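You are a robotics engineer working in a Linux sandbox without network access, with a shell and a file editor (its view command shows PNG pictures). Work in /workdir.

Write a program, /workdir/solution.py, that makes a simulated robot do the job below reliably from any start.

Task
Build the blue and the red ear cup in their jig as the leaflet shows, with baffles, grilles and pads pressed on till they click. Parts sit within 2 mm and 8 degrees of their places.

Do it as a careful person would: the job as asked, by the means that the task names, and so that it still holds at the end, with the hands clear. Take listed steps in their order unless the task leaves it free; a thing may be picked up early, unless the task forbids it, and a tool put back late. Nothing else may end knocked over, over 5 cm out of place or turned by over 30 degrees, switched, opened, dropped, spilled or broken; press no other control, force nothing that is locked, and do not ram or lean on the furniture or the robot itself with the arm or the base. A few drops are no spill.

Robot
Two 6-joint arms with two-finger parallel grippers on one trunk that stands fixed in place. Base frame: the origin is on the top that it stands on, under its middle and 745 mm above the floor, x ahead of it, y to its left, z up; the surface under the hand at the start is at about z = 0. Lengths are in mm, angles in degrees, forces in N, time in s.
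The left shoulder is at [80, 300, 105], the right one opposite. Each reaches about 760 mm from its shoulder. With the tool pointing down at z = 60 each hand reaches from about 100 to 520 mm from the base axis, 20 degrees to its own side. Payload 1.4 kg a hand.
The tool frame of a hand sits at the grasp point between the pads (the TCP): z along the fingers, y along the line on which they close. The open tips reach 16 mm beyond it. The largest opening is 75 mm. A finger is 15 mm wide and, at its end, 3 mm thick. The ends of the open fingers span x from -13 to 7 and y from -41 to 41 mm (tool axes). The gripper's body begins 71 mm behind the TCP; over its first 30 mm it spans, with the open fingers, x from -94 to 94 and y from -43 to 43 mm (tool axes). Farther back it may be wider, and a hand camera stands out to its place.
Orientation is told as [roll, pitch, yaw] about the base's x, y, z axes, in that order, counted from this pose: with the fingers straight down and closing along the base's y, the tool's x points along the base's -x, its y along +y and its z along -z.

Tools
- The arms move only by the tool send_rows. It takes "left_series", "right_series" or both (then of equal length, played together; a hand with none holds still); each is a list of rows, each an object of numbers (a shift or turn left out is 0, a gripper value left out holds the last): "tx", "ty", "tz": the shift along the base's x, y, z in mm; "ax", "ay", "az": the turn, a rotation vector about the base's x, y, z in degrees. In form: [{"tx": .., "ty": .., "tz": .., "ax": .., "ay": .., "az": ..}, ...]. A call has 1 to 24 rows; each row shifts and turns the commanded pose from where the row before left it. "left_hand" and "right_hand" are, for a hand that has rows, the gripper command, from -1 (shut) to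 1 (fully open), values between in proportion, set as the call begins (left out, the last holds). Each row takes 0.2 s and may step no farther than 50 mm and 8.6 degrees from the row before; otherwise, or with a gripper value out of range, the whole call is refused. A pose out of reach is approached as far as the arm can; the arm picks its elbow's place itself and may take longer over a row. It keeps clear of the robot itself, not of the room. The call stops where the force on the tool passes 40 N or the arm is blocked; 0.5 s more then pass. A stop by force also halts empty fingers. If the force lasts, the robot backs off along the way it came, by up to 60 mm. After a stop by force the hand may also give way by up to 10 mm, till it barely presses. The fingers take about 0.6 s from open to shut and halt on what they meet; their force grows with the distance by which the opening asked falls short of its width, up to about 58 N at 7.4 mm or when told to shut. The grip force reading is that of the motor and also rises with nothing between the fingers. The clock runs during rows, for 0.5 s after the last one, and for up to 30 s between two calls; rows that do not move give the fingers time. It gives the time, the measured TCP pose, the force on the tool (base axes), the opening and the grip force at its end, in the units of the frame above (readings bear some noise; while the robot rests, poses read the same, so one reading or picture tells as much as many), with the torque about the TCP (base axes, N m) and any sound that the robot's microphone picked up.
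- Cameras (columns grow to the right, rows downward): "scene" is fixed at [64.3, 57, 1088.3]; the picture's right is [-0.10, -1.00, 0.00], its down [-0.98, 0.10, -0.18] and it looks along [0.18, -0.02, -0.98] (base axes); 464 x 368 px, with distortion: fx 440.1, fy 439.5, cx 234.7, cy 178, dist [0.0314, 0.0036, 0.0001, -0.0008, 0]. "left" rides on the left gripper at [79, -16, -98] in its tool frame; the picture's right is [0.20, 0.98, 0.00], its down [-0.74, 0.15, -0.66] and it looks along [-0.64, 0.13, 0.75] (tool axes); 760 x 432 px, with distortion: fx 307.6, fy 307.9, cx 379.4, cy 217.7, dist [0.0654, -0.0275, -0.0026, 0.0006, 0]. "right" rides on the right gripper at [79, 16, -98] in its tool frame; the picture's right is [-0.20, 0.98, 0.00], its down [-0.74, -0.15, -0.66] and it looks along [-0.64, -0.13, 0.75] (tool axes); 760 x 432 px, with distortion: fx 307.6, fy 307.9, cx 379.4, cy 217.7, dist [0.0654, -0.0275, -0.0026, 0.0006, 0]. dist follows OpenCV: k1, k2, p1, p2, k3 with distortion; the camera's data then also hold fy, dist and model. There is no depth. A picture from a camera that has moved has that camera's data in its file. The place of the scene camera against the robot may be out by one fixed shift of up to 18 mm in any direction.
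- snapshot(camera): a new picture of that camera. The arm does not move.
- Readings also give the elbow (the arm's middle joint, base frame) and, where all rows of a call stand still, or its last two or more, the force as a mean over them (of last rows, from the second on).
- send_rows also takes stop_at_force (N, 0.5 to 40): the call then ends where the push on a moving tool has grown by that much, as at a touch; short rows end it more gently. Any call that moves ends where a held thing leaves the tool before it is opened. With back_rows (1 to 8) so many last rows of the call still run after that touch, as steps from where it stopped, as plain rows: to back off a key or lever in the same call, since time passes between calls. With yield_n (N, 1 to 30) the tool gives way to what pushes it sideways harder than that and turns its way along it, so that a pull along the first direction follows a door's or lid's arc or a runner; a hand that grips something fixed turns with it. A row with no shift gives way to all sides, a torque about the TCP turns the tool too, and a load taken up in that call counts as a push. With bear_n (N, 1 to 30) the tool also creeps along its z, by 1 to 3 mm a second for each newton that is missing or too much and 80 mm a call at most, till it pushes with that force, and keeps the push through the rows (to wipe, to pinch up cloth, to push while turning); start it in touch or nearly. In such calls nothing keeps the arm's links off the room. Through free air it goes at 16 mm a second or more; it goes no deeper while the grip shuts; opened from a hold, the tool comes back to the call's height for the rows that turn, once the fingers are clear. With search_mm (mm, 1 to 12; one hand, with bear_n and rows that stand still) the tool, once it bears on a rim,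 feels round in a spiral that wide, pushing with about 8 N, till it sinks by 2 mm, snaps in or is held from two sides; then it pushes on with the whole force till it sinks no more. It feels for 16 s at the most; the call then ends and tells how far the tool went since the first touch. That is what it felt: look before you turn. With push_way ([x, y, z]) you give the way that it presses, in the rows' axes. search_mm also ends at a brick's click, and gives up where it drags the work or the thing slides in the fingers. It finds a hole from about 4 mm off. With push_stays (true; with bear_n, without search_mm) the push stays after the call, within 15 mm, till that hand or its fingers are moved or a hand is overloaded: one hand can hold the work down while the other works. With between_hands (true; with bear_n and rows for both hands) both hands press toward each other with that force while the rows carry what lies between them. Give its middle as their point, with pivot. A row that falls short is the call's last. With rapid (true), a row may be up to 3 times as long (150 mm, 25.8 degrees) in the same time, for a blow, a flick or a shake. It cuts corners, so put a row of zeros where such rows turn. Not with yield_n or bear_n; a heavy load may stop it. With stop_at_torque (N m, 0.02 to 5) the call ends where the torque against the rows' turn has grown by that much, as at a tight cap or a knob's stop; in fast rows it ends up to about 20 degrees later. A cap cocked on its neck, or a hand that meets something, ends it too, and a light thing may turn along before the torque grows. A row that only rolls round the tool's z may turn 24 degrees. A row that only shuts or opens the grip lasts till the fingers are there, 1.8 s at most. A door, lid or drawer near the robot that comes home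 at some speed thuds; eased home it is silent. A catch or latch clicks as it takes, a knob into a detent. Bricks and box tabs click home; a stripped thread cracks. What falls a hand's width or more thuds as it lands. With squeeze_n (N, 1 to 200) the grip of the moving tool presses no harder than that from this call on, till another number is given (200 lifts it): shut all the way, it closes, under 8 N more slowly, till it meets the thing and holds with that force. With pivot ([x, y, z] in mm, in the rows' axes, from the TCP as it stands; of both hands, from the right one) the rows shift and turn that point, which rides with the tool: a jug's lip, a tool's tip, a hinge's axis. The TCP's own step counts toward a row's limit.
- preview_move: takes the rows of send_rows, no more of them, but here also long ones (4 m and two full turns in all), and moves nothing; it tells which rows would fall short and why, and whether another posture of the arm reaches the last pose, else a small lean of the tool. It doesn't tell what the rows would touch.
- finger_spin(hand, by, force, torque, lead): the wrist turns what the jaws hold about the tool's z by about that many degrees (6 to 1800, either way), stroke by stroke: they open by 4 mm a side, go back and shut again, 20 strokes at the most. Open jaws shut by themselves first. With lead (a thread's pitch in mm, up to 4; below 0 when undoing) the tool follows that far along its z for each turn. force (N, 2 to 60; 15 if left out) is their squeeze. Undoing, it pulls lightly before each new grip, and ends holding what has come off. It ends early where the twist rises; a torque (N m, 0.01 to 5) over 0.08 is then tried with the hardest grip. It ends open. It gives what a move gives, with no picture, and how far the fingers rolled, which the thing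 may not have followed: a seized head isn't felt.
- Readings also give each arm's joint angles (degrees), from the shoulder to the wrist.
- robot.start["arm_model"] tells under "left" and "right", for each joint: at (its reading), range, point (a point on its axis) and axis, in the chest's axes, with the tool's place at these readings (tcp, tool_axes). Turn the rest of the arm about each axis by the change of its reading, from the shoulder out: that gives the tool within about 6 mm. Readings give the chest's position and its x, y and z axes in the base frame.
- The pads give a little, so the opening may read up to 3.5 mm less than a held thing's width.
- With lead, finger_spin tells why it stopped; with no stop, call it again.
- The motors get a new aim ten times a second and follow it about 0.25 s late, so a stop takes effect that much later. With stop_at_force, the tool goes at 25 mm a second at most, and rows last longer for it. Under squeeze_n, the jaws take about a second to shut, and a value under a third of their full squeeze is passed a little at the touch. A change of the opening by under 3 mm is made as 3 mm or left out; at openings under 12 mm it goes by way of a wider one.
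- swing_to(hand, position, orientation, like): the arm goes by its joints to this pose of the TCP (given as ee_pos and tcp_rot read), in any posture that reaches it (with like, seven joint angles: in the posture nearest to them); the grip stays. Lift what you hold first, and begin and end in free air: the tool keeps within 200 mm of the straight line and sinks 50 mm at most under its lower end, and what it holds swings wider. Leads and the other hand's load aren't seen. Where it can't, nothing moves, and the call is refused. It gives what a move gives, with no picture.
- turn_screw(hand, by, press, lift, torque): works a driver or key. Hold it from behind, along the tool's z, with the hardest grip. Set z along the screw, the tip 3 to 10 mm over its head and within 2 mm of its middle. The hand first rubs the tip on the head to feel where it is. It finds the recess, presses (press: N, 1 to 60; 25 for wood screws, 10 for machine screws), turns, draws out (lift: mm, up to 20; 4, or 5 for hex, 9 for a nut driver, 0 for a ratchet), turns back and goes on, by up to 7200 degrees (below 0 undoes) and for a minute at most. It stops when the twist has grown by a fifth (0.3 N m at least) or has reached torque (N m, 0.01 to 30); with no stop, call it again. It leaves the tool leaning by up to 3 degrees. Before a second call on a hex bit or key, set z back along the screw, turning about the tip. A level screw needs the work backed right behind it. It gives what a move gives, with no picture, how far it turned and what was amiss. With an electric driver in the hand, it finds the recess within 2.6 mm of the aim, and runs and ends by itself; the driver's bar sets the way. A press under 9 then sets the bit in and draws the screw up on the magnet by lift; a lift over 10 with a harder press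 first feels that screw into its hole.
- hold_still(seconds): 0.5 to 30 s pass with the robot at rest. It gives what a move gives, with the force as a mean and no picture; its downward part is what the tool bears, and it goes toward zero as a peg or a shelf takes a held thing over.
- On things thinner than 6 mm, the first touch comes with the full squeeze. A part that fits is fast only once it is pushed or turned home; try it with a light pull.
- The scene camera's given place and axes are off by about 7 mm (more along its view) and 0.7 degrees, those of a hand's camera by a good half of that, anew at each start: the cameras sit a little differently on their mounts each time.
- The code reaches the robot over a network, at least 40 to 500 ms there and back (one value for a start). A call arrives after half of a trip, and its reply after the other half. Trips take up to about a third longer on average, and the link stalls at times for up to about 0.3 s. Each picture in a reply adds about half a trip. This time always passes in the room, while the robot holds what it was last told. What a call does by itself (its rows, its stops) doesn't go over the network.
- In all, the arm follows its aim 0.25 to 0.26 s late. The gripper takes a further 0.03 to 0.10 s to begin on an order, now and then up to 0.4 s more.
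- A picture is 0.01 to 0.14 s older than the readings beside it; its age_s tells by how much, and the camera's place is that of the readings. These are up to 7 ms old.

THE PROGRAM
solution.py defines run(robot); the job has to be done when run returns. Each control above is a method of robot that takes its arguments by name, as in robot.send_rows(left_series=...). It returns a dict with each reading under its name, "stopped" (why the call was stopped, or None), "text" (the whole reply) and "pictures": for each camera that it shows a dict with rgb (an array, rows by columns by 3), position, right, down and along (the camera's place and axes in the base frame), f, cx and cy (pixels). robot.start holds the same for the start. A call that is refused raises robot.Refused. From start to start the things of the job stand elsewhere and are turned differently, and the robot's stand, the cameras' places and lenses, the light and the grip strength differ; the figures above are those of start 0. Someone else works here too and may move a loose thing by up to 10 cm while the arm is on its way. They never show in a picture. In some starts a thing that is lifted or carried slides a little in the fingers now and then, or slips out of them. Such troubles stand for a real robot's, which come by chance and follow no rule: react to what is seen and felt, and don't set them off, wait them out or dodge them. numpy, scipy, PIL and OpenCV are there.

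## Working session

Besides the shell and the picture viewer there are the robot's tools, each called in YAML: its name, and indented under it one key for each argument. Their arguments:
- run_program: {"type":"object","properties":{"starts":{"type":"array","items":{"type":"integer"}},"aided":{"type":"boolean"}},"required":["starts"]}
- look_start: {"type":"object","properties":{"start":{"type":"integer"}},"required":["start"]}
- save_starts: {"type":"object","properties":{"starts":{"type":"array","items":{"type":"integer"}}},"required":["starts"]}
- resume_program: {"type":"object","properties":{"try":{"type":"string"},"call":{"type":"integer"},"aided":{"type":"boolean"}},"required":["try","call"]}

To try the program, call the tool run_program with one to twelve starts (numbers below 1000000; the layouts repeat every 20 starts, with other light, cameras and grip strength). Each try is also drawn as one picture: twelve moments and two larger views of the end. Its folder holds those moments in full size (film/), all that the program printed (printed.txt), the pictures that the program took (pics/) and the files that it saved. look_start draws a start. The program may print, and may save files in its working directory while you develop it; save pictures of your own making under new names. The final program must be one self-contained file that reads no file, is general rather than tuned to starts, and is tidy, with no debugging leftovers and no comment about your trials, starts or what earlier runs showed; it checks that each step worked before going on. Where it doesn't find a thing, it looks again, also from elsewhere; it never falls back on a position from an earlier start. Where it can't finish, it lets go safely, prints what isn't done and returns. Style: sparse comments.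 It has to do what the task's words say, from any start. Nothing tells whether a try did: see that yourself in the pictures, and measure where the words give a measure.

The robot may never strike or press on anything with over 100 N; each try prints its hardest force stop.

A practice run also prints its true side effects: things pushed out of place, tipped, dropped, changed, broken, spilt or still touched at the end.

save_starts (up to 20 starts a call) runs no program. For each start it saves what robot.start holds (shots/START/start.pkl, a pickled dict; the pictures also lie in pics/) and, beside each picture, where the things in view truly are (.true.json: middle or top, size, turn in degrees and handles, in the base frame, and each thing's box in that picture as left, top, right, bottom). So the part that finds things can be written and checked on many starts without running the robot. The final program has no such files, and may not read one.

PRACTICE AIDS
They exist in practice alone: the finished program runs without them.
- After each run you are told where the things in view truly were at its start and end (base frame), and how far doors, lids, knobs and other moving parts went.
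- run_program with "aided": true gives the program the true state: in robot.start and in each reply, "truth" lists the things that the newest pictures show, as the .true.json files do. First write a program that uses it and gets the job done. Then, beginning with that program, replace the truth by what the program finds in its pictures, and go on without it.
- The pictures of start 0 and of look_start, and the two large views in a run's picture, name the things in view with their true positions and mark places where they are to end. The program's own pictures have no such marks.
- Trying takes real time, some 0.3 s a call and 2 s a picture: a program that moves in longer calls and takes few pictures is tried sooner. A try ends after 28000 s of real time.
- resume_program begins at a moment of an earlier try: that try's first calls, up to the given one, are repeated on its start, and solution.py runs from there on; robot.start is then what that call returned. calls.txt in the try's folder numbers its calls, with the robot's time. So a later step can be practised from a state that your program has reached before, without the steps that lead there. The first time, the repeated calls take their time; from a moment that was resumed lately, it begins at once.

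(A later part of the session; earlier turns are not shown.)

```bash
cd /workdir; cat src/c_pic.py src/d_jig.py
```

```text
# ---------------------------------------------------------------- pictures

# A finger's outline in the tool's frame, y counted outward from its pad.
FINGER = np.array([[6.1, 20.6, -43], [6, 7.6, -11.5], [6, 2.8, TIP], [6, 0.2, TIP], [-6.5, -0.2, TIP],
                   [-46.7, 1.8, -30]])
FINGER_ROOT = np.array([[6.1, 24, -58], [6.1, 2, -58], [-30, 24, -58], [-70, 3, -50], [-46.7, 12, -30], [-6.5, 2.8, TIP]])


def camera_frame(data):
    return frame(nearest_rotation(np.array([data["right"], data["down"], data["along"]]).T), data["position"])


def finger_points(shape, gap, side):
    return (shape + Y * (gap if gap > 0.5 else -2.2) / 2) * [1, side, 1]


class Picture:
    """A hand camera's picture with the arm's state when it was taken."""

    def __init__(self, data, arm):
        self.arm, self.raw = arm, np.ascontiguousarray(data["rgb"])
        self.focus, self.centre = np.array([data["f"], data["fy"]]), np.array([data["cx"], data["cy"]])
        self.lens = np.array(data["dist"], float)
        self.angles, self.slack, self.gap = arm.angles.copy(), arm.slack.copy(), arm.gap
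        self.jig_view = None
        self.update()

    def update(self):
        self.tool = self.arm.pose_at(self.angles, self.slack)
        self.pose = self.tool @ self.arm.mount
        self.free = self.free_of_hand()

    def pixels(self, seen):
        """Pixels of points given in the camera's frame."""
        depth = np.maximum(seen[..., 2], 1e-3)
        x, y = seen[..., 0] / depth, seen[..., 1] / depth
        r = np.minimum(x * x + y * y, 2.6)
        k1, k2, p1, p2, k3 = self.lens
        g = 1 + r * (k1 + r * (k2 + r * k3))
        bent = np.stack([x * g + 2 * p1 * x * y + p2 * (r + 2 * x * x),
                         y * g + p1 * (r + 2 * y * y) + 2 * p2 * x * y], -1)
        return np.clip(bent * self.focus + self.centre, -9000, 9000)

    def project(self, points):
        return self.pixels((points - self.pose[:3, 3]) @ self.pose[:3, :3])

    def scale_at(self, point):
        """Pixels per millimetre."""
        return self.focus[0] / max((point - self.pose[:3, 3]) @ self.pose[:3, 2], 30)

    def on_level(self, pixels, z):
        K = np.array([[self.focus[0], 0, self.centre[0]], [0, self.focus[1], self.centre[1]], [0, 0, 1]])
        flat = cv2.undistortPoints(np.array(pixels, float).reshape(-1, 1, 2), K, self.lens)[:, 0]
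        rays = np.c_[flat, np.ones(len(flat))] @ self.pose[:3, :3].T
        return self.pose[:3, 3] + rays * ((z - self.pose[2, 3]) / np.minimum(rays[:, 2], -1e-3))[:, None]

    def free_of_hand(self):
        mask = np.ones(self.raw.shape[:2], np.uint8)
        to_camera = inverse(self.arm.mount)
        for side in (1, -1):
            corners = finger_points(np.vstack([FINGER, FINGER_ROOT]), self.gap, side)
            for piece in (corners[[1, 2, 3, 4, 5, 11]], corners[[0, 1, 3, 5, 6, 7, 8, 9]]):
                outline = cv2.convexHull(np.int32(self.pixels(apply(to_camera, piece)) * 8))
                cv2.fillConvexPoly(mask, outline, 0, cv2.LINE_8, 3)
        mask[-90:, 60:-60] = 0
        mask[:2] = mask[-2:] = mask[:, :2] = mask[:, -2:] = 0
        return cv2.erode(mask, np.ones((5, 5), np.uint8))

    def sample(self, image, pixels, how=cv2.INTER_LINEAR):
        flat = np.float32(pixels).reshape(-1, 2)
        padded = np.zeros((-(-max(len(flat), 1) // 256) * 256, 2), np.float32)
        padded[:len(flat)] = flat
        values = cv2.remap(image, padded.reshape(-1, 256, 2), None, how)
        return values.reshape((-1,) + image.shape[2:])[:len(flat)].reshape(pixels.shape[:-1] + image.shape[2:])

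    def colours(self, pixels):
        return self.sample(self.raw, pixels) * self.arm.gains

    def roughness(self):
        grey = cv2.GaussianBlur(np.float32(self.raw).mean(-1), (0, 0), 0.8)
        return ramp(np.hypot(*np.gradient(grey)) / (grey + 20), 0.01, 0.05)

    def shows(self, pixels):
        return self.sample(self.free, pixels, cv2.INTER_NEAREST) > 0

    def across_edges(self, pixels, normals, reach):
        """Colours along short lines across edges, with their rates of change."""
        steps = np.arange(-reach - 2.5, reach + 2.51, 0.5)
        line = pixels[:, None] + steps[:, None] * normals[:, None]
        along = normals[:, None, ::-1] * [0.8, -0.8]
        colour = sum(np.float32(self.sample(self.raw, line + k * along, cv2.INTER_CUBIC)) for k in (-1, 0, 1))
        colour *= self.arm.gains / 3
        return steps, colour, gaussian_filter1d(colour, 1.3, axis=1, order=1) * 2


def best_edges(steps, strength, trust=1.0):
    """Offset and strength of the best edge on each line."""
    reach = steps[-1] - 2.5
    inner = strength[:, 1:-1]
    peaks = np.zeros_like(strength)
    peaks[:, 1:-1] = inner * ((inner >= strength[:, :-2]) & (inner >= strength[:, 2:]))
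    peaks = np.maximum(peaks, 0) * trust * (np.abs(steps) <= reach)
    k = np.clip(np.argmax(np.sqrt(peaks) * np.exp(-0.35 * (steps / reach) ** 2), 1), 1, len(steps) - 2)
    rows = np.arange(len(k))
    a, b, c = strength[rows, k - 1], strength[rows, k], strength[rows, k + 1]
    return steps[k] + np.clip(0.25 * (a - c) / np.minimum(a - 2 * b + c, -1e-6), -0.5, 0.5), peaks[rows, k]


def edge_normals(project, points, ways, inward):
    """Pixels of edge points, and the unit normals there that point to the inner side."""
    pixels = project(points)
    normals = unit(project(points + 0.1 * ways) - pixels)[:, ::-1] * [-1, 1]
    side = np.sign(np.sum((project(points + 0.1 * inward) - pixels) * normals, 1))
    return pixels, normals * side[:, None]


def fit_pose(pose, misses, scale, prior, spread_of_prior):
    """Robust least squares on misses(pose), in pixels; gives the pose and its information matrix."""
    stiffness = np.diag(1 / np.asarray(spread_of_prior, float) ** 2) if np.ndim(spread_of_prior) == 1 else spread_of_prior
    for _ in range(3):
        miss = misses(pose)
        J = np.array([(misses(nudged(pose, 0.02 * e)) - miss) / 0.02 for e in np.eye(6)]).T
        weight = 1 / (1 + (miss / scale) ** 2) ** 2 / (2 * scale) ** 2
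        information = J.T @ (J * weight[:, None])
        pose = nudged(pose, np.linalg.solve(information + stiffness,
                                            stiffness @ step_between(pose, prior) - J.T @ (weight * miss)))
    return pose, information


def find_camera_mount(arm, pictures):
    """Fits the camera's place on the hand to the outline of the open fingers."""
    mean = Picture.__new__(Picture)
    mean.__dict__.update(pictures[0].__dict__, raw=np.mean([np.float32(p.raw) for p in pictures], 0))
    points, ways, inward = [], [], []
    for side in (1, -1):
        corners = finger_points(FINGER, np.median([p.gap for p in pictures]), side)
        p, w = spread(corners, (16, 12, 3, 5, 24), 0.15)
        points.append(p), ways.append(w), inward.append(corners[[1, 3, 5]].mean(0) - p)
    points, ways, inward = np.vstack(points), np.vstack(ways), np.vstack(inward)
    tool = given = inverse(arm.given_mount)
    for reach in (32, 20, 10, 5, 3, 2, 2):
        pixels, normals = edge_normals(lambda p: mean.pixels(apply(tool, p)), points, ways, inward)
        steps, colour, change = mean.across_edges(pixels, normals, reach)
        offset, strength = best_edges(steps, -change[..., 1] / (colour[..., 1] + 15))
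        good = strength > 0.03
        found = pixels + offset[:, None] * normals
        tool, _ = fit_pose(tool, lambda T: np.sum((mean.pixels(apply(T, points)) - found) * normals, 1)[good],
                           reach / 3, given, [8, 8, 8, 0.25, 0.25, 0.25])
    trace("mount", arm.side, (inverse(tool) - arm.given_mount)[:3, 3].round(1), np.mean(good & (np.abs(offset) < 1)).round(2))  # DEV
    if np.mean(good & (np.abs(offset) < 1)) < 0.6:
        raise Trouble("the %s fingers were not made out" % arm.side)
    arm.mount = inverse(tool)


# ---------------------------------------------------------------- the jig

JIG_TOP = 8.0
JIG_HALF = np.array([49.4, 104.2])
NEST_Y = {"blue": 52.0, "red": -52.0}
NEST_OUTER, NEST_INNER, NEST_HEIGHT = 32.0, 27.7, 6.5
LABEL_X, LABEL_HALF = (-47.3, -34.1), 17.0


def jig_edges():
    """Points, directions and kinds (0 plate, 1 label, 2 and 3 a nest's outer and inner rim) of the jig's edges."""
    x, y = JIG_HALF
    pieces = [spread([(x, y, 0), (-x, y, 0), (-x, -y, 0), (x, -y, 0), (x, y, 0)], (20, 40, 20, 40), 0.04) + (0,)]
    for middle in NEST_Y.values():
        (near, far), low, high = LABEL_X, middle - LABEL_HALF, middle + LABEL_HALF
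        pieces.append(spread([(near, low, 0), (far, low, 0), (far, high, 0), (near, high, 0)], (4, 10, 4), 0.15) + (1,))
        for kind, radius, way in ((2, NEST_OUTER, 1), (3, NEST_INNER, -1)):
            pieces.append((ring(radius, NEST_HEIGHT) + middle * Y, way * np.cross(Z, ring(1)), kind))
    return (np.vstack([p[0] for p in pieces]), np.vstack([p[1] for p in pieces]),
            np.concatenate([np.full(len(p[0]), p[2]) for p in pieces]))


JIG_EDGES = jig_edges()


def spot_jig(picture):
    """A first guess at the jig's pose: a pale plate with a blue and a red label, on the green top."""
    cell = 3.0
    xs, ys = np.arange(60, 560, cell), np.arange(-400, 400, cell)
    pixels = picture.project(np.stack(np.broadcast_arrays(xs[:, None], ys, JIG_TOP), -1))
    colour, shown = picture.colours(pixels) + 4, picture.shows(pixels)
    r, g, b = np.moveaxis(colour / colour.sum(-1, keepdims=True), -1, 0)
    layers = [np.float32(layer * shown) for layer in (
        (np.ptp([r, g, b], axis=0) < 0.09) & (colour.mean(-1) > 75), g - r > 0.12, b - r > 0.22, r - g > 0.25)]
    layers[1] *= g > b
    layers[2] *= b > g
    u, v = np.meshgrid(np.arange(-26, 27) * cell, np.arange(-44, 45) * cell, indexing="ij")
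    best = (0, None)
    for yaw in range(-15, 16, 3):
        x, y = apply(frame(turn(-Z * yaw)), np.stack([u, v, 0 * u], -1)).transpose(2, 0, 1)[:2]
        outside = np.maximum(np.abs(x) - JIG_HALF[0], np.abs(y) - JIG_HALF[1])
        labels = [(np.abs(x - np.mean(LABEL_X)) < 9) & (np.abs(y - middle) < 20) for middle in NEST_Y.values()]
        masks = [outside < 0, (outside > 0) & (outside < 20)] + labels
        score = 1
        for layer, mask in zip(layers, masks):
            score = score * (0.1 + cv2.filter2D(layer, -1, np.float32(mask / mask.sum()), borderType=cv2.BORDER_CONSTANT))
        i, j = np.unravel_index(np.argmax(score), score.shape)
        if score[i, j] > best[0]:
            best = (score[i, j], frame(turn(Z * yaw), (xs[i], ys[j], JIG_TOP)))
    return best


def fit_jig(picture, guess, reaches, leeway, hidden=None):
    """The jig's pose as this picture sees it, its information matrix, and how many edge points agree."""
    points, ways, kinds = JIG_EDGES
    pose = guess
    for reach in reaches:
        pixels, normals = edge_normals(lambda p: picture.project(apply(pose, p)), points, ways, np.cross(Z, ways))
        steps, colour, change = picture.across_edges(pixels, normals, reach)
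        kind = kinds[:, None]
        strength = np.where(kind == 0, change[..., ::2].mean(-1), np.where(kind == 1, -change[..., 1], change.mean(-1)))
        outer, inner = np.roll(colour, 5, 1), np.roll(colour, -5, 1)
        pale = np.where(kind == 1, outer.min(-1) / (outer.max(-1) + 1), inner.min(-1) / (inner.max(-1) + 1))
        green = ramp((outer[..., 1] - outer[..., 0]) / (outer.sum(-1) + 10), 0.0, 0.06)
        offset, strength = best_edges(steps, strength, ramp(pale, 0.55, 0.75) * np.where(kind == 0, 0.3 + 0.7 * green, 1))
        found = pixels + offset[:, None] * normals
        shown = picture.shows(pixels) & picture.shows(found) & ((kinds < 2) | (reach < 6))
        if hidden is not None:
            shown &= ~hidden(apply(pose, points))
        good = shown & (strength > 4)
        if good.sum() < 30:
            return guess, np.zeros((6, 6)), 0, 0.0

        def misses(T):
            return np.sum((picture.project(apply(T, points[good])) - found[good]) * normals[good], 1)

        pose, information = fit_pose(pose, misses, max(reach / 3, 0.6), guess, leeway)
    agreeing = int(np.sum(np.abs(misses(pose)) < 0.6))
    return pose, information, agreeing, agreeing / shown.sum()


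def balance_colours(arm, pictures, jig):
    """Scales the camera's colours so that the jig's plate looks a light grey."""
    plate = apply(jig, np.stack(np.broadcast_arrays(np.arange(-30, 46, 5.0)[:, None], np.arange(-100, 101, 5), 0), -1))
    seen = []
    for picture in pictures:
        pixels = picture.project(plate)
        seen.append(picture.sample(picture.raw, pixels)[picture.shows(pixels)] + 1.0)
    seen = np.vstack(seen)
    clear = seen[seen.max(1) < 250]
    arm.gains = np.float32(190 / np.median(seen[:, 1]) / np.median(clear / clear[:, 1:2], 0))


def calibrate(arms, pictures, jig):
    """Fits the arms' errors and the jig's place to all views of the jig; gives the jig's pose."""
    count = len(ERROR_SPREAD)
    views = [p for p in pictures if p.jig_view is not None]
    stiffness = np.diag(np.r_[np.tile(1 / ERROR_SPREAD ** 2, len(arms)), 1e-6, 1e-6, 1e-4])
    for _ in range(4):
        A = stiffness.copy()
        b = -stiffness @ np.concatenate([arm.errors for arm in arms] + [np.zeros(3)])
        for i, arm in enumerate(arms):
            # The readings are within a few millimetres where the arm starts.
            drift = [(arm.modelled(arm.zero, 0, arm.errors + 0.02 * e) - arm.rest)[:3, 3] for e in np.eye(count + 1, count)]
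            J, own = (drift[:-1] - drift[-1]).T / 0.02, slice(count * i, count * (i + 1))
            A[own, own] += J.T @ J / 9
            b[own] -= J.T @ drift[-1] / 9
        for picture in views:
            arm, (seen, information) = picture.arm, picture.jig_view

            def misses(errors):
                return step_between(jig, arm.modelled(picture.angles, picture.slack, errors) @ arm.mount @ seen)

            miss = misses(arm.errors)
            J = np.zeros((6, len(b)))
            first = count * arms.index(arm)
            J[:, first:first + count] = np.array([misses(arm.errors + 0.02 * e) - miss for e in np.eye(count)]).T / 0.02
            J[[0, 1, 5], [-3, -2, -1]] = -1
            weight = np.linalg.inv(np.linalg.inv(information + 1e-4 * np.eye(6)) + np.diag([0.1] * 3 + [0.01] * 3))
            weight /= max(1, np.sqrt(miss @ weight @ miss) / 4)
            A += J.T @ weight @ J
            b -= J.T @ weight @ miss
        change = np.linalg.solve(A, b)
        for i, arm in enumerate(arms):
            arm.errors = arm.errors + change[count * i:count * (i + 1)]
        jig = nudged(jig, np.r_[change[-3:-1], 0, 0, 0, change[-1]])
    for picture in pictures:
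        picture.update()
    return jig
```

```bash
cd /workdir; cat src/e_parts.py src/f_find.py src/g_survey.py; cat dev/devtools.py; cat solution.py
```

```text
# ---------------------------------------------------------------- the parts

MATERIALS = [None, "tint", "white", "green", "gold", "black", "grey"]


def likeness(material, colour):
    """How well white-balanced colours suit a material, from 0 to 1."""
    total = colour.sum(-1) + 15
    r, g, b = np.moveaxis(colour, -1, 0) / total
    if material == "blue":
        return ramp(b - r, 0.08, 0.22) * ramp(b - g, 0.0, 0.08)
    if material == "red":
        return ramp(r - g, 0.15, 0.3)
    if material == "gold":
        return ramp(g - b, 0.08, 0.14) * ramp(r - g, -0.02, 0.02) * ramp(g - r, -0.25, -0.18)
    if material == "green":
        return ramp(g - r, 0.08, 0.16) * ramp(g - b, 0.135, 0.19)
    if material == "mat":
        return ramp(g - r, 0.05, 0.1) * ramp(g - b, 0.02, 0.06)
    if material == "wood":
        return ramp(g - b, 0.03, 0.05) * (r > g) * (r - g < 0.07) * (g - b < 0.11) * ramp(total, 170, 230)
    neutral = 1 - ramp(np.ptp([r, g, b], axis=0), 0.07, 0.17)
    if material == "black":
        return neutral * (1 - ramp(total, 170, 300))
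    return neutral * ramp(total, 110, 220)


class Shape:
    """A turned part. Its profile runs round the solid part, outward along the bottom: (r, z, material, sharp)."""

    CELL = 0.1

    def __init__(self, profile, block=None):
        self.corners = np.array([p[:2] for p in profile], float)
        self.radius, self.height = self.corners[:, 0].max(), max(self.corners[:, 1].max(), block[2][1] if block else 0)
        self.faces = np.roll(self.corners, -1, 0) - self.corners
        self.normals = unit(self.faces[:, ::-1] * [1, -1])
        self.block = block
        cells = np.stack(np.meshgrid(np.arange(0, self.radius + 1, self.CELL), np.arange(-1, self.height + 1, self.CELL)), -1)
        offsets = cells[:, :, None] - self.corners
        along = np.clip(np.sum(offsets * self.faces, -1) / np.sum(self.faces ** 2, -1), 0, 1)
        nearest = np.argmin(np.linalg.norm(offsets - along[..., None] * self.faces, axis=-1), -1)
        solid = np.zeros(cells.shape[:2], np.uint8)
        cv2.fillPoly(solid, [np.int32((self.corners + [0, 1]) / self.CELL)], 1)
        self.section = solid * np.uint8([MATERIALS.index(p[2]) for p in profile])[nearest]
        rims = []
        for i, (r, z, _, sharp) in enumerate(profile):
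            if r > 0 and sharp >= 0:
                out = ring(1, 0, int(np.clip(2.4 * r, 20, 60)))
                sides = [out * n[0] + Z * n[1] for n in self.normals[[i - 1, i]]]
                rims.append(np.c_[out * r + Z * z, np.cross(Z, out), *sides, np.full(len(out), sharp)])
        if block:
            rims += list(self.block_rims())
        self.rims = np.vstack(rims)

    def block_rims(self):
        long, short, (low, high), wall = self.block
        for inset, way in ((0, 1), (wall, -1)):
            corners = np.array([[1, 1, 0], [-1, 1, 0], [-1, -1, 0], [1, -1, 0], [1, 1, 0]]) * [long - inset, short - inset, 0]
            for a, b in zip(corners, corners[1:]):
                out = np.cross(unit(b - a), Z)
                edges = [(a + high * Z, b + high * Z, Z, way * out, 1)]
                if way > 0:
                    edges += [(a + low * Z, b + low * Z, Z, out, 1), (b + low * Z, b + high * Z, out, unit(b - a), 0)]
                for first, last, one, other, sharp in edges:
                    points, ways = spread([first, last], [int(np.linalg.norm(last - first) / 1.6)], 0.1)
                    yield np.c_[points, ways, np.tile(np.r_[one, other, sharp], (len(points), 1))]

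    def material_at(self, points):
        x, y, z = np.moveaxis(points, -1, 0)
        rows, columns = self.section.shape
        found = self.section[np.clip((z + 1) / self.CELL + 0.5, 0, rows - 1).astype(int),
                             np.minimum(np.hypot(x, y) / self.CELL + 0.5, columns - 1).astype(int)]
        if self.block:
            long, short, (low, high), _ = self.block
            found[(np.abs(x) < long) & (np.abs(y) < short) & (z > low) & (z < high)] = MATERIALS.index("white")
        return found

    def cast(self, eye, points):
        """The material that rays from the eye through these points meet, and how far before the points."""
        rays = unit(points - eye)
        size = np.hypot(self.radius, self.height / 2)
        lengths = (rays @ (Z * self.height / 2 - eye))[:, None] + np.arange(-size, size, 0.6)
        met = self.material_at(np.float32(eye) + np.float32(rays)[:, None] * np.float32(lengths)[..., None])
        first = np.arange(len(rays)), np.argmax(met > 0, 1)
        return met[first], np.where(met[first] > 0, np.linalg.norm(points - eye, axis=1) - lengths[first], -np.inf)

    def edges(self, eye):
        """Points and directions of the edges seen from the eye, with the material on either side."""
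        points, ways, one, other, sharp = np.split(self.rims, [3, 6, 9, 12], 1)
        facing = [np.sum((eye - points) * n, 1) > 0 for n in (one, other)]
        chosen = (facing[0] != facing[1]) | (facing[0] & (sharp[:, 0] > 0))
        points, ways = [points[chosen]], [ways[chosen]]
        for corner, face, (out, up) in zip(self.corners, self.faces, self.normals):
            cosine = (out * corner[0] - up * (eye[2] - corner[1])) / (out * np.hypot(*eye[:2]) + 1e-9)
            if abs(cosine) < 1 and out > 0.2:
                count = int(np.linalg.norm(face) / 1.5)
                for side in (1, -1):
                    R = turn(Z * np.degrees(np.arctan2(eye[1], eye[0]) + side * np.arccos(cosine)))[:, ::2]
                    points.append((corner + (np.arange(count)[:, None] + 0.5) / max(count, 1) * face) @ R.T)
                    ways.append(np.tile(R @ unit(face), (count, 1)))
        points, ways = np.vstack(points), np.vstack(ways)
        across = unit(np.cross(ways, points - eye))
        materials, before = self.cast(eye, np.vstack([points - 0.4 * across, points + 0.4 * across]))
        seen = before.reshape(2, -1).max(0) < 5
        return points[seen], across[seen], materials.reshape(2, -1).T[seen]


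def profile_of(material, *corners):
    return [(c[0], c[1], c[3] if len(c) > 3 else material, c[2] if len(c) > 2 else 0) for c in corners]


SHAPES = {
    "shell": Shape(profile_of("tint", (6.2, 0), (20.5, 0), (23.6, 3), (26.4, 9), (28, 16), (28, 24, 1), (25.4, 24, 1),
                              (25.4, 16), (23.5, 8), (19.5, 2), (6.2, 2))),
    "lens": Shape(profile_of("white", (0, 0), (5, 0), (5.8, 1), (5.8, 3), (9, 3), (9, 11, 1), (3, 11, 1), (3, 5), (0, 5))),
    "board": Shape(profile_of("green", (0, 0, 0, "white"), (2.5, 0, 0, "white"), (2.5, 4.4, -1), (15, 4.4), (15, 6), (0, 6)),
                   block=(6.5, 4.0, (6.0, 14.0), 1.1)),
    "baffle": Shape(profile_of("tint", (10.5, 0), (24.8, 0), (24.8, 4, -1), (28, 4), (28, 8), (10.5, 8))),
    "driver": Shape(profile_of("black", (0, 0), (10, 0), (10, 3.5, -1), (20, 3.5), (20, 11.5), (18.2, 11.5, 1, "gold"), (0, 11.5))),
    "grille": Shape(profile_of("grey", (20.8, 0), (22.5, 0), (22.5, 7.5, 1), (0, 7.5), (0, 6.3), (20.8, 6.3, -1))),
    "pad": Shape(profile_of("black", *[(21.5 + 7.5 * np.sin(a), 8.5 - 8.5 * np.cos(a)) for a in np.arange(20) * np.pi / 10])),
}


class Part:
    def __init__(self, kind, colour, pose):
        self.kind, self.colour, self.pose, self.shape = kind, colour, pose, SHAPES[kind]
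        self.agreement = 0.0

    @property
    def middle(self):
        return apply(self.pose, Z * self.shape.height / 2)

    @property
    def lowest(self):
        return apply(self.pose, self.shape.rims[:, :3])[:, 2].min()

    @property
    def tilt(self):
        return angle_between(self.pose[:3, 2], Z)

    def suits(self, materials, colours):
        fits = np.ones(colours.shape[:-1], np.float32)
        for code in np.unique(materials[materials > 0]):
            name = self.colour if MATERIALS[code] == "tint" else MATERIALS[code]
            fits[materials == code] = likeness(name, colours[materials == code])
        return fits

    def hides(self, picture, points):
        to_part = inverse(self.pose)
        return self.shape.cast(apply(to_part, picture.pose[:3, 3]), apply(to_part, points))[1] > 1

    def match(self, picture, pose, reach, others=()):
        """Finds the part's edges in a picture: points, pixels per mm of their shift, misses in pixels, quality."""
        points, across, materials = self.shape.edges(apply(inverse(pose), picture.pose[:3, 3]))
        world, across = apply(pose, points), across @ pose[:3, :3].T
        pixels = picture.project(world)
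        shown = picture.shows(pixels)
        for other in others:
            shown[shown] = ~other.hides(picture, world[shown])
        if shown.sum() < 8:
            return np.zeros((0, 8))
        points, world, across, materials, pixels = (a[shown] for a in (points, world, across, materials, pixels))
        ways = unit(picture.project(world + 0.1 * np.cross(across, unit(world - picture.pose[:3, 3]))) - pixels)
        shift = (picture.project(world + 0.1 * across) - pixels) * 10
        normals = ways[:, ::-1] * [-1, 1]
        scale = np.sum(normals * shift, 1)
        normals *= np.sign(scale)[:, None]
        steps, colour, change = picture.across_edges(pixels, normals, reach)
        trust = 1
        for side, way in ((0, 1), (1, -1)):
            beside, own = np.roll(colour, 3 * way, 1), materials[:, side]
            unlike = 1 - 0.7 * self.suits(materials[:, 1 - side], beside)
            trust = trust * (0.03 + np.where(own[:, None] > 0, self.suits(own, beside), unlike))
        strength = np.linalg.norm(change, axis=-1) / np.sqrt(colour.sum(-1) + 60)
        offset, strength = best_edges(steps, strength, trust)
        return np.c_[points, across * np.abs(scale)[:, None] @ pose[:3, :3], -offset, ramp(strength, 0.08, 0.4)]

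    def fit(self, pictures, reaches, leeway, others=(), slack=1.0):
        """Fits the pose to the edges in these pictures, each of which may be out by about the slack."""
        guess, count = self.pose, len(pictures)
        stiffness = np.diag(1 / np.r_[leeway, [slack] * 3 * count] ** 2)
        self.shifts = np.zeros((count, 3))
        for reach in reaches:
            rows, edges = [], []
            for i, picture in enumerate(pictures):
                found = self.match(picture, shifted(self.pose, self.shifts[i]), max(reach * picture.scale_at(self.middle), 1.6), others)
                slopes = found[:, 3:6] @ self.pose[:3, :3].T
                levers = apply(self.pose, found[:, :3]) - self.middle
                rows.append(np.c_[slopes, np.radians(np.cross(levers, slopes)), np.kron(np.eye(count)[i], slopes)])
                edges.append(found[:, 6:])
            J, (miss, quality) = np.vstack(rows), np.vstack(edges).T
            if len(miss) < 20:
                self.agreement = 0.0
                return self
            scale = np.maximum(reach / 2.5 * np.linalg.norm(J[:, :3], axis=1), 0.6)
            centre = frame(p=Z * self.shape.height / 2)
            away = np.r_[step_between(guess @ centre, self.pose @ centre), self.shifts.ravel()]
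            change = np.zeros(len(away))
            for _ in range(4):
                weight = quality / (1 + ((miss + J @ change) / scale) ** 2) ** 2 / (2 * scale) ** 2
                information = J.T @ (J * weight[:, None]) + stiffness
                change = -np.linalg.solve(information, J.T @ (weight * miss) + stiffness @ away)
            self.pose = nudged(self.pose @ centre, change[:6]) @ inverse(centre)
            self.shifts += change[6:].reshape(-1, 3)
        self.agreement = np.mean(quality * (np.abs(miss + J @ change) < 0.9))
        self.doubt = np.sqrt(np.diag(np.linalg.inv(information)))[:6]
        return self


# ---------------------------------------------------------------- finding things

CELL = 2.0
TABLE_HALF, TABLE_DEPTH = 605.0, 445.0  # the top's extent, from the jig's middle
BOARD_TOP, POST_TOP = 6.0, 19.0
LEAFLET_HALF, LEAFLET_SLOPE, LEAFLET_TOP = 210.0, 2.75, 270.0
MAIN_MATERIAL = {"lens": "white", "board": "green", "driver": "gold", "grille": "grey", "pad": "black"}


def disc(radius, hole=-1.0):
    steps = np.arange(-int(radius / CELL) - 1, int(radius / CELL) + 2) * CELL
    distance = np.hypot(steps[:, None], steps)
    return np.float32((distance <= radius) & (distance > hole))


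def mean_over(layer, mask):
    return cv2.filter2D(np.float32(layer), -1, mask / mask.sum(), borderType=cv2.BORDER_CONSTANT)


class Plan:
    """Pictures laid onto a level: how much each cell looks like each material."""

    def __init__(self, pictures, low, high, z, materials):
        xs, ys = np.arange(low[0], high[0], CELL), np.arange(low[1], high[1], CELL)
        self.cells = np.stack(np.broadcast_arrays(xs[:, None], ys, z), -1)
        self.mean, self.most = ({m: np.zeros(self.cells.shape[:2], np.float32) for m in materials} for _ in range(2))
        self.weight = np.zeros(self.cells.shape[:2], np.float32)
        for picture in pictures:
            rays = np.float32(self.cells - picture.pose[:3, 3])
            lengths = np.linalg.norm(rays, axis=-1)
            near = (rays @ np.float32(picture.pose[:3, 2]) > 0.5 * lengths) & (rays[..., 2] < -0.38 * lengths)
            pixels = picture.project(self.cells[near])
            shown = picture.shows(pixels)
            near[near] = shown
            colours = picture.colours(pixels[shown])
            weight = (250 * rays[near, 2] / lengths[near] ** 2) ** 2
            self.weight[near] += weight
            for material in materials:
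                value = (picture.sample(picture.roughness(), pixels[shown]) * likeness("white", colours)
                         if material == "rough" else likeness(material, colours))
                self.mean[material][near] += weight * value
                self.most[material][near] = np.maximum(self.most[material][near], value)
        for material in materials:
            self.mean[material] /= self.weight + 1e-3

    def peaks(self, score, apart, count):
        score, found = score.copy(), []
        while len(found) < count and score.max() > 0.06:
            place = self.cells[np.unravel_index(np.argmax(score), score.shape)]
            found.append(place)
            score[np.linalg.norm(self.cells - place, axis=-1) < apart] = 0
        return found


class Ground:
    """Heights of the top and of all that stands fixed on it."""

    def __init__(self, jig, pictures=()):
        self.low, high = np.array([-140.0, jig[1, 3] - 720]), np.array([860, jig[1, 3] + 720])
        plan = Plan(pictures, self.low, high, BOARD_TOP, ("mat", "wood"))
        self.cells = plan.cells
        x, y = plan.cells[..., 0], plan.cells[..., 1]
        u, v = np.moveaxis(apply(inverse(jig), plan.cells)[..., :2], -1, 0)
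        self.mat, wood = (mean_over(plan.most[m], disc(3)) > 0.6 for m in ("mat", "wood"))
        self.wood = wood & ~self.mat & (u < 170)
        self.plate = (np.abs(u) < JIG_HALF[0] + 1) & (np.abs(v) < JIG_HALF[1] + 1)
        self.level = np.float32(np.where(self.plate, JIG_TOP, BOARD_TOP * self.wood))
< truncated lines 279-300 >
...de
            score = mean_over(covered, np.float32(inside)) - mean_over(covered, np.float32(outside))
            score[self.cells[..., 0] > 660] = 0
            place = np.unravel_index(np.argmax(score), score.shape)
            if score[place] > best[0]:
                best = score[place], frame(turn(Z * yaw), self.cells[place])
        trace("leaflet", best[0], best[1][:3, 3], turn_of(best[1][:3, :3]))  # DEV
        u, v = np.moveaxis(apply(inverse(best[1]), self.cells)[..., :2], -1, 0)
        under = (u > -4) & (np.abs(v) < LEAFLET_HALF + 8)
        self.fixed[under] = np.maximum(self.fixed, np.minimum(20 + LEAFLET_SLOPE * u, LEAFLET_TOP))[under]

    def at(self, layer, points):
        index = np.clip(np.rint((np.asarray(points)[..., :2] - self.low) / CELL).astype(int), 0, np.array(layer.shape) - 1)
        return layer[index[..., 0], index[..., 1]]


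def good_views(pictures, middle, radius, count):
    """The pictures that show a place best, from sides that differ."""
    rated = []
    for picture in pictures:
        ray = unit(picture.pose[:3, 3] - middle)
        if ray[2] > 0.4 and -ray @ picture.pose[:3, 2] > 0.55:
            shown = picture.shows(picture.project(middle + ring(radius + 3, 0, 12))).mean()
            if shown > 0.6:
                rated.append([shown ** 3 * picture.scale_at(middle) * ray[2], ray, picture])
    chosen = []
    while rated and len(chosen) < count:
        _, ray, picture = rated.pop(int(np.argmax([r[0] for r in rated])))
        chosen.append(picture)
        for other in rated:
            other[0] *= 1 - 0.6 * ramp(other[1] @ ray, 0.7, 1.0)
    return chosen


def likely_axes(kind, level_only):
    """Ways in which a part may lie."""
    if level_only:
        return [turn(Z * yaw) for yaw in ((0, 45, 90, 135) if kind == "board" else (0,))]
    tilts = {"lens": (45, 90, 135, 180), "driver": (25,), "board": (20,)}.get(kind, (15,))
    return [turn(turn(Z * way) @ X * tilt) @ R for tilt in tilts for way in range(0, 360 if tilt < 180 else 1, 60)
            for R in likely_axes(kind, True)[::2]]


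def fit_at(kind, colour, place, pictures, ground, others):
    """The best fit of a part about a place, with its agreement."""
    shape = SHAPES[kind]
    views = good_views(pictures, place, shape.radius, 5)
    level = ground.at(ground.level, place + ring(shape.radius / 2, 0, 8)).max()
    others = [p for p in others if np.linalg.norm(p.middle - place) < 75]
    tried = []

    def attempt(R, middle, lift=0.0):
        part = Part(kind, colour, frame(R, middle - R[:, 2] * shape.height / 2))
        part.pose[2, 3] += level + lift - part.lowest
        part.fit(views[:3], (6, 3.5), [10, 10, 3, 6, 6, 20], others)
        part.agreement = part.fit(views[:3], (2,), [5, 5, 3, 8, 8, 10], others)[1]
        tried.append(part)

    if not views:
        return None
    for lift in {"baffle": (8, 0), "grille": (6, 0)}.get(kind, (1,)):
        for R in likely_axes(kind, True):
            attempt(R, place, lift)
    best = max(tried, key=lambda p: p.agreement)
    if best.agreement < 0.6 or kind in ("lens", "board"):
        for R in likely_axes(kind, False):
            attempt(R, best.middle if best.agreement > 0.35 else place)
    tried = sorted(tried, key=lambda p: -p.agreement)[:4]
    for part in tried:
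        part.agreement = part.fit(views, (2.5, 1.5, 1.5), [5, 5, 4, 10, 10, 10], others)[1]
        part.agreement *= 1 - ramp(abs(part.lowest - level - 3), 7, 16)
    return max(tried, key=lambda p: p.agreement)


def find_parts(wanted, pictures, ground, known, low, high):
    """Looks for the wanted (kind, colour) pairs in a window of the top; the known parts are left out."""
    plans = [Plan(pictures, low, high, z, materials) for z, materials in (
        (11, ("white", "green", "gold", "black", "rough")), (19, ("blue", "red")))]
    found = []
    for kind, colour in sorted(set(wanted), key=lambda w: ("baffle shell pad driver grille board lens".split().index(w[0]), w[1])):
        plan, radius = plans[colour is not None], SHAPES[kind].radius
        free = ground.at(ground.fixed, plan.cells) < 30
        for part in known + found:
            free &= np.linalg.norm((plan.cells - part.middle)[..., :2], axis=-1) > part.shape.radius + 1
        layer = plan.mean[colour or MAIN_MATERIAL[kind].replace("grey", "white")] * free
        on_plate = ground.at(ground.plate, plan.cells)
        if kind in ("lens", "grille"):
            layer = np.where(on_plate, plan.mean["rough"] * free * (ground.at(ground.fixed, plan.cells) < JIG_TOP + 1), layer)
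        hole = {"pad": 13, "board": 7}.get(kind, -1)
        score = free * (mean_over(layer, disc(radius, hole)) - 0.6 * mean_over(layer, disc(radius + 14, radius + 5)))
        count, fits = wanted.count((kind, colour)), []
        for place in plan.peaks(score, radius + 5, count + 4):
            if sum(p.agreement > 0.62 for p in fits) >= count:
                break
            part = fit_at(kind, colour, place, pictures, ground, known + found)
            trace("fit", kind, colour, place, round(score[tuple(np.argwhere((plan.cells == place).all(-1))[0])], 2), part and (round(part.agreement, 2), part.middle.round(1), round(part.tilt)))  # DEV
            if part is not None and part.agreement > 0.3:
                fits.append(part)
        for part in sorted(fits, key=lambda p: -p.agreement):
            if count and all(np.linalg.norm(part.middle - p.middle) > 0.7 * max(radius, p.shape.radius) for p in known + found):
                found.append(part)
                count -= 1
    return found


# ---------------------------------------------------------------- looking round

# Places to look from, for the left arm: distance and bearing from its foot, height, the hand's turn, its lean.
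OVERVIEW = [(300, -25, 185, -10, 10), (250, -50, 175, 0, 6), (290, -35, 170, -35, 6), (330, -15, 165, -50, 8)]
ROUND = [(260, -40, 150, -85, 0), (200, -65, 150, -10, 0), (190, -25, 150, 0, 0), (190, 15, 150, 0, 0),
         (200, 55, 150, 0, 0), (270, 40, 150, 75, 0), (330, 30, 165, 0, 8), (350, 0, 165, 0, 10),
         (350, -25, 165, 20, 10), (350, -45, 165, 25, 10), (300, 5, 150, -80, 0), (300, -10, 150, 80, 0)]
PARKING = (260, 25, 150, 0, 3)
# Views of the jig for the calibration: the hand's offset along its heading, height, turn and lean.
JIG_VIEWS = [(30, 110, 0, 0), (40, 130, 50, 4), (-20, 90, 10, 22), (40, 130, -50, 4), (30, 150, -15, 18), (10, 85, 80, 0)]


class Bench:
    """The two arms and what is known about the things before them."""

    def __init__(self, robot):
        self.robot = robot
        self.arms = [Arm(robot, side) for side in ("left", "right")]
        self.jig = None
        self.pictures = []

    def other(self, arm):
        return self.arms[1 - self.arms.index(arm)]

    def station(self, arm, distance, bearing, height, twist, lean):
        way = turn(Z * bearing * arm.sign)
        return frame(way @ turn(-Y * lean) @ hand_axes(twist * arm.sign), arm.foot + way @ [distance, 0, height])

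    def swing(self, arm, target, **options):
        """Goes by the joints to a pose well above the top; False if the robot can't."""
        angles, margin = arm.solve(target, self.posture_for(arm, target))
        if margin < 1.5:
            return False
        path = arm.sweep(arm.angles, angles)
        if not arm.allowed(path):
            trace("refused", arm.side, target[:3, 3].round())  # DEV
            return False
        arm.run(path, **options)
        return True

    def posture_for(self, arm, target):
        out = target[:3, 3] - arm.foot
        bearing = np.degrees(np.arctan2(out[1], out[0]))
        heading = np.degrees(np.arctan2(-target[0, 1], target[1, 1]))
        twist = (heading - bearing + 180) % 360 - 180
        return np.array([bearing * arm.axes[0, 2], 25, 85, 65, 90, twist * np.sign(arm.axes[5, 2])])

    def park(self, arm):
        self.swing(arm, self.station(arm, *PARKING))

    def view_jig(self, picture, rough):
        """Measures the jig in a picture, for the calibration."""
        if rough:
            score, guess = spot_jig(picture)
            if score < 0.04:
                return None
            pose, information, count, share = fit_jig(picture, guess, (12, 8, 5, 3, 2, 2), [20, 20, 20, 5, 5, 5])
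        else:
            pose, information, count, share = fit_jig(picture, self.jig, (8, 5, 3, 2, 2), [5, 5, 5, 1.5, 1.5, 1.5])
        trace("jig", picture.arm.side, rough, count, round(share, 2), pose[:3, 3].round(1), turn_of(pose[:3, :3]).round(1))  # DEV
        if count < 90 or share < 0.45:
            return None
        picture.jig_view = (inverse(picture.pose) @ pose, information)
        return pose

    def get_bearings(self, arm):
        """Finds the fingers and the jig with this arm's camera and calibrates the arm."""
        taken, found = [], None
        for station in OVERVIEW:
            if self.swing(arm, self.station(arm, *station), gap=FULL_GAP, rest=2):
                taken.append(arm.look())
        find_camera_mount(arm, taken)
        for picture in taken:
            picture.update()
            pose = self.view_jig(picture, True)
            found = found if pose is None else pose
        if found is None:
            raise Trouble("the jig was not found")
        if self.jig is None:
            self.jig = frame(turn(Z * turn_of(found[:3, :3])[2]), np.r_[found[:2, 3], JIG_TOP])
        self.pictures += taken
        self.jig = calibrate(self.arms, self.pictures, self.jig)
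        out = self.jig[:3, 3] - arm.foot
        bearing = np.degrees(np.arctan2(out[1], out[0])) * arm.sign
        for ahead, height, twist, lean in JIG_VIEWS:
            place = self.jig[:3, 3] + turn(Z * (bearing + twist) * arm.sign) @ (ahead * X) - arm.foot
            distance = min(np.hypot(*place[:2]), 400)
            station = (distance, np.degrees(np.arctan2(place[1], place[0])) * arm.sign, height, twist, lean)
            if any(self.swing(arm, self.station(arm, *station[:4], lean + more), gap=0, rest=2) for more in (0, 8, 16)):
                self.pictures.append(arm.look())
                self.view_jig(self.pictures[-1], False) is None and self.view_jig(self.pictures[-1], True)
                self.jig = calibrate(self.arms, self.pictures, self.jig)

    def look_round(self, arm):
        taken = []
        for station in ROUND:
            if self.swing(arm, self.station(arm, *station), gap=0, rest=2):
                taken.append(arm.look())
        self.park(arm)
        return taken


import numpy as np, pickle, time, glob, os, sys, types
def source(dev=True):
    s=''.join(open(f).read() for f in sorted(glob.glob('/workdir/src/[a-z]_*.py')))
    if not dev: s=''.join(l for l in s.splitlines(True) if not l.rstrip().endswith('# DEV'))
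    return s
def load():
    m=types.ModuleType('sol'); sys.modules['sol']=m
    src=source(); open('/tmp/sol_%d.py'%os.getpid(),'w').write(src)
    exec(compile(src,'/tmp/sol_%d.py'%os.getpid(),'exec'),m.__dict__); return m
class Rec:
    def __init__(s,m,robot):
        s.m=m; s.robot=robot; s.f=open('log.txt','w',buffering=1); s.t0=time.time(); s.pics=[]; s.sends=[]; m.trace=s; s.n=0; s.truth=None
        np.set_printoptions(precision=2,suppress=True,linewidth=220)
    def __call__(s,kind,*a):
        if kind=='picture':
            p,d=a; p.index=len(s.pics); s.pics.append(p); s.f.write(f'  pic {p.index} {p.arm.side}\n'); return
        if kind=='send':
            arm,aims,before,r,o=a; s.n+=1
            ex=[l for l in r['text'].split('\n') if not l.startswith(('left_','right_','chest','time_s')) and 'joints allow' not in l]
            s.truth=r.get('truth',s.truth)
            s.sends.append((arm.side,aims[-1],before,arm.angles,arm.force,arm.moment,r['time_s']))
            T=arm.pose
            s.f.write(f"    {r['time_s']:.0f}s {arm.side[0]} n{len(aims)} tip {(T[:3,3]+16*T[:3,2]).round(1)} F {arm.force} gap {arm.gap} {o if o else ''} {ex if ex else ''}\n"); return
        s.f.write(f'[{time.time()-s.t0:.0f}] '+kind+' '+' '.join(str(x) for x in a)+'\n')
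    def save(s,bench,**more):
        for a in bench.arms: a.robot=None
        r=bench.robot; bench.robot=None
        for p in s.pics:
            for k in('free','cache'): p.__dict__.pop(k,None)
        pickle.dump(dict(bench=bench,pics=s.pics,sends=s.sends,start={k:v for k,v in s.robot.start.items()},**more),open('data.pkl','wb'))
def unpickle(run):
    d=pickle.load(open(f'/workdir/runs/{run}/data.pkl','rb'))
    m=sys.modules['sol']; b=d['bench']
    if len(b.arms[0].errors)==26:
        for arm in b.arms: arm.gains=np.ones(3,np.float32); e=arm.errors; arm.errors=np.r_[e[:12],np.zeros(10),e[20:25]]
        b.jig=m.calibrate(b.arms,d['pics'],b.jig)
        for arm in b.arms: m.balance_colours(arm,[p for p in d['pics'] if p.arm is arm and p.jig_view is not None],b.jig)
    for p in d['pics']: p.free=p.free_of_hand()
    return d
KIND={'cup shell':'shell','lamp lens':'lens','round lamp board':'board','speaker driver':'driver','baffle ring':'baffle','speaker grille':'grille','ear pad':'pad'}
def truth_parts(m,truth):
    out=[]; seen={}
    for t in truth:
        k=KIND.get(t['name'])
        if k is None: continue
        n=seen[k]=seen.get(k,-1)+1
        p=m.Part(k,('blue','red')[n%2] if k in('shell','baffle') else None,m.frame(m.turn([0,0,t['yaw']]),np.array(t['centre'])-[0,0,m.SHAPES[k].height/2]))
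        if t['tilt']==0: p.pose[2,3]=t['foot_top_z'][0]
        p.t=t; out.append(p)
    return out
def layout_truth(n):
    import json
    return (lambda d:d if isinstance(d,list) else d['things'])(json.load(open(f'/workdir/shots/{n%20}/pics/000_scene.true.json')))
def overlay(m,pic,part,size=300,half=None,gamma=.7,others=()):
    import cv2
    c=pic.project(part.middle); h=half or (part.shape.radius+7)*pic.scale_at(part.middle)*1.15; k=size/2/h
    im=cv2.warpAffine(pic.raw,np.array([[k,0,size/2-k*c[0]],[0,k,size/2-k*c[1]]]),(size,size),flags=cv2.INTER_CUBIC)
    im=((im/255.)**gamma*255).astype(np.uint8)
    f=part.match(pic,part.pose,1.5,others)
    for q,e,w in zip(pic.project(m.apply(part.pose,f[:,:3])),f[:,6],f[:,7]):
        cv2.circle(im,tuple(np.int32((k*(q-c)+size/2)*4)),5,(255,255,0) if w>.3 and abs(e)<.9 else (255,0,255),-1,cv2.LINE_AA,2)
    return im
def sheet(ims,cols,path='/tmp/v.png'):
    import cv2
    ims=list(ims)
    while len(ims)%cols: ims.append(ims[0]*0)
    cv2.imwrite(path,np.vstack([np.hstack(ims[i:i+cols]) for i in range(0,len(ims),cols)])[...,::-1])
import sys; sys.path.insert(0,'/workdir/dev')
import devtools, traceback
def run(robot):
    m=devtools.load(); rec=devtools.Rec(m,robot)
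    b=m.Bench(robot)
    try:
        b.park(b.arms[1])
        for arm in b.arms:
            b.get_bearings(arm)
            b.pictures+=b.look_round(arm)
            rec('errors',arm.errors,b.jig[:3,3],m.turn_of(b.jig[:3,:3]))
    except Exception: rec('EXC',traceback.format_exc()); print('EXC')
    rec.save(b)
```

```bash
cd /workdir; sed -n 58,100p src/f_find.py; cat dev/marks.py dev/t7.py dev/t2.py; ls runs; ls /tmp/marks*
```

```text
    def __init__(self, jig, pictures=()):
        self.low, high = np.array([-140.0, jig[1, 3] - 720]), np.array([860, jig[1, 3] + 720])
        plan = Plan(pictures, self.low, high, BOARD_TOP, ("mat", "wood"))
        self.cells = plan.cells
        x, y = plan.cells[..., 0], plan.cells[..., 1]
        u, v = np.moveaxis(apply(inverse(jig), plan.cells)[..., :2], -1, 0)
        self.mat, wood = (mean_over(plan.most[m], disc(3)) > 0.6 for m in ("mat", "wood"))
        self.wood = wood & ~self.mat & (u < 170)
        self.plate = (np.abs(u) < JIG_HALF[0] + 1) & (np.abs(v) < JIG_HALF[1] + 1)
        self.level = np.float32(np.where(self.plate, JIG_TOP, BOARD_TOP * self.wood))
        self.fixed = self.level.copy()
        from_nest = np.hypot(u, np.abs(v) - NEST_Y["blue"])
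        self.fixed[(from_nest > NEST_INNER - 2) & (from_nest < NEST_OUTER + 1)] = JIG_TOP + NEST_HEIGHT
        self.unknown = ~(self.mat | wood | self.plate) & (plan.weight > 0)
        self.fixed[~self.mat & (u > 240) & (np.abs(v) > 340)] = 110
        self.fixed[np.hypot(x, np.abs(y) - 300) < 150] += 8 * (x < 100)[np.hypot(x, np.abs(y) - 300) < 150]
        self.fixed[np.hypot(x - 60, np.abs(y) - 300) < 45] = 60
        self.fixed[np.hypot(x, y) < 58] = 50
        self.fixed[np.hypot(x, y) < 30] = 900
        self.fixed[(np.abs(v) > TABLE_HALF - 12) | (u > TABLE_DEPTH - 12)] = 900
        if pictures:
            self.add_leaflet(u > 110)

    def add_leaflet(self, beyond):
        """Finds the foot of the standing leaflet, a long straight edge beyond the jig."""
        steps = np.arange(-15, 16) * CELL, np.arange(-125, 126) * CELL
        window = np.stack(np.broadcast_arrays(steps[0][:, None], steps[1], 0), -1)
        covered, best = np.float32(~self.mat & ~self.wood & beyond), (0, None)
        for yaw in np.arange(-12, 12.1, 1.5):
            u, v = np.moveaxis(apply(frame(turn(-Z * yaw)), window)[..., :2], -1, 0)
            inside = (u > 0) & (u < 8) & (np.abs(v) < LEAFLET_HALF)
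            outside = (u > -14) & (u < 8) & (np.abs(v) < LEAFLET_HALF + 30) & ~inside
            score = mean_over(covered, np.float32(inside)) - mean_over(covered, np.float32(outside))
            score[self.cells[..., 0] > 660] = 0
            place = np.unravel_index(np.argmax(score), score.shape)
            if score[place] > best[0]:
                best = score[place], frame(turn(Z * yaw), self.cells[place])
        trace("leaflet", best[0], best[1][:3, 3], turn_of(best[1][:3, :3]))  # DEV
        u, v = np.moveaxis(apply(inverse(best[1]), self.cells)[..., :2], -1, 0)
        under = (u > -4) & (np.abs(v) < LEAFLET_HALF + 8)
        self.fixed[under] = np.maximum(self.fixed, np.minimum(20 + LEAFLET_SLOPE * u, LEAFLET_TOP))[under]

    def at(self, layer, points):
import sys; sys.path.insert(0,'/workdir/dev')
import devtools as D, numpy as np, time, copy, pickle
m=D.load()
for run in sys.argv[1:]:
    d=D.unpickle(run); b=d['bench']; P=d['pics']
    print(b.jig[:3,3].round(1),[a.errors.round(1) for a in b.arms])
    parts=D.truth_parts(m,D.layout_truth(int(run.split('start')[1]))); res=[]
    for ip,part in enumerate(parts):
        if part.t['tilt']>0: continue
        for p in P:
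            px=p.project(m.apply(part.pose,m.ring(part.shape.radius+5,5,12))); ray=m.unit(p.pose[:3,3]-part.middle)
            if not p.shows(px).all() or p.scale_at(part.middle)<.9 or ray[2]<.42 or -ray@p.pose[:3,2]<.6: continue
            best=None
            for dv in [(0,0),(4,0),(-4,0),(0,4),(0,-4)]:
                q=copy.copy(part); q.pose=m.shifted(part.pose,[*dv,0])
                share=q.fit([p],(4,3,2,1,1),[20,20,1,.5,.5,5],slack=.01).agreement; info=n=0
                if best is None or share>best[0]: best=(share,q,info,n)
                if share>.7: break
            share,q,info,n=best
            res.append((ip,p.index,share,m.inverse(p.pose)@q.pose))
    E=np.array([(P[i].pose@s)[:3,3]-parts[ip].pose[:3,3] for ip,i,sh,s in res if sh>.55]); print('  err',E.mean(0).round(2),E.std(0).round(2))
    pickle.dump((b,parts,res,P),open(f'/tmp/marks_{run}.pkl','wb')); print(run,len(res),sum(r[2]>.5 for r in res))
import sys; sys.path.insert(0,'/workdir/dev')
import devtools as D, numpy as np, cv2, time
np.set_printoptions(precision=1,suppress=True,linewidth=220)
m=D.load(); ims=[]; verbose='-v' in sys.argv
for run in [a for a in sys.argv[1:] if a[0]!='-']:
    d=D.unpickle(run); b=d['bench']; P=d['pics']; n=int(run.split('start')[1]); L=[]
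    m.trace=lambda *a: L.append(a)
    for arm in b.arms:
        arm.gains=np.ones(3,np.float32); m.balance_colours(arm,[p for p in P if p.arm is arm and p.jig_view is not None],b.jig)
    t0=time.time(); g=m.Ground(b.jig,P); t1=time.time()
    wanted=[(k,c if k in('shell','baffle') else None) for k in m.SHAPES for c in('blue','red')]
    found=m.find_parts(wanted,P,g,[],(50,b.jig[1,3]-600),(720,b.jig[1,3]+600)); print(run,'times %.0f %.0f'%(t1-t0,time.time()-t1),len(found),L[0])
    if verbose:
        for a in L: print('   ',*a)
    T=D.truth_parts(m,D.layout_truth(n))
    for p in found:
        t=min([t for t in T if t.kind==p.kind],key=lambda t:np.linalg.norm(t.t['centre']-p.middle)); e=p.middle-t.t['centre']
        bad=np.linalg.norm(e)>4 or abs(p.tilt-t.t['tilt'])>8
        print('  BAD' if bad else '     ',p.kind,'%.2f'%p.agreement,e,round(p.tilt),t.t['tilt'],p.middle if bad else '',end='\n' if bad else '')
    print()
    im=cv2.applyColorMap(np.uint8(np.clip(np.sqrt(g.fixed)*20,0,255)),cv2.COLORMAP_JET); im[g.unknown&(g.fixed<30)]=255
    ims.append(im[::-1,::-1])
D.sheet(ims,2)
import sys; sys.path.insert(0,'/workdir/dev')
import devtools, numpy as np, cv2
m=devtools.load(); d=devtools.unpickle(sys.argv[1]); P=d['pics']
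idx=[int(a) for a in sys.argv[2:]]
ims=[P[i].raw for i in idx]
while len(ims)%2: ims.append(ims[0]*0)
cv2.imwrite('/tmp/v.png',np.vstack([np.hstack(ims[i:i+2]) for i in range(0,len(ims),2)])[...,::-1])
002_start1
003_start0
004_start0
005_start0
006_start0
006_start4
007_start4
008_start4
009_start4
010_start4
011_start0
012_start21
012_start22
012_start23
012_start26
012_start35
012_start38
/tmp/marks_011_start0.pkl
/tmp/marks_012_start21.pkl
/tmp/marks_012_start22.pkl
/tmp/marks_012_start23.pkl
/tmp/marks_012_start26.pkl
/tmp/marks_012_start35.pkl
```

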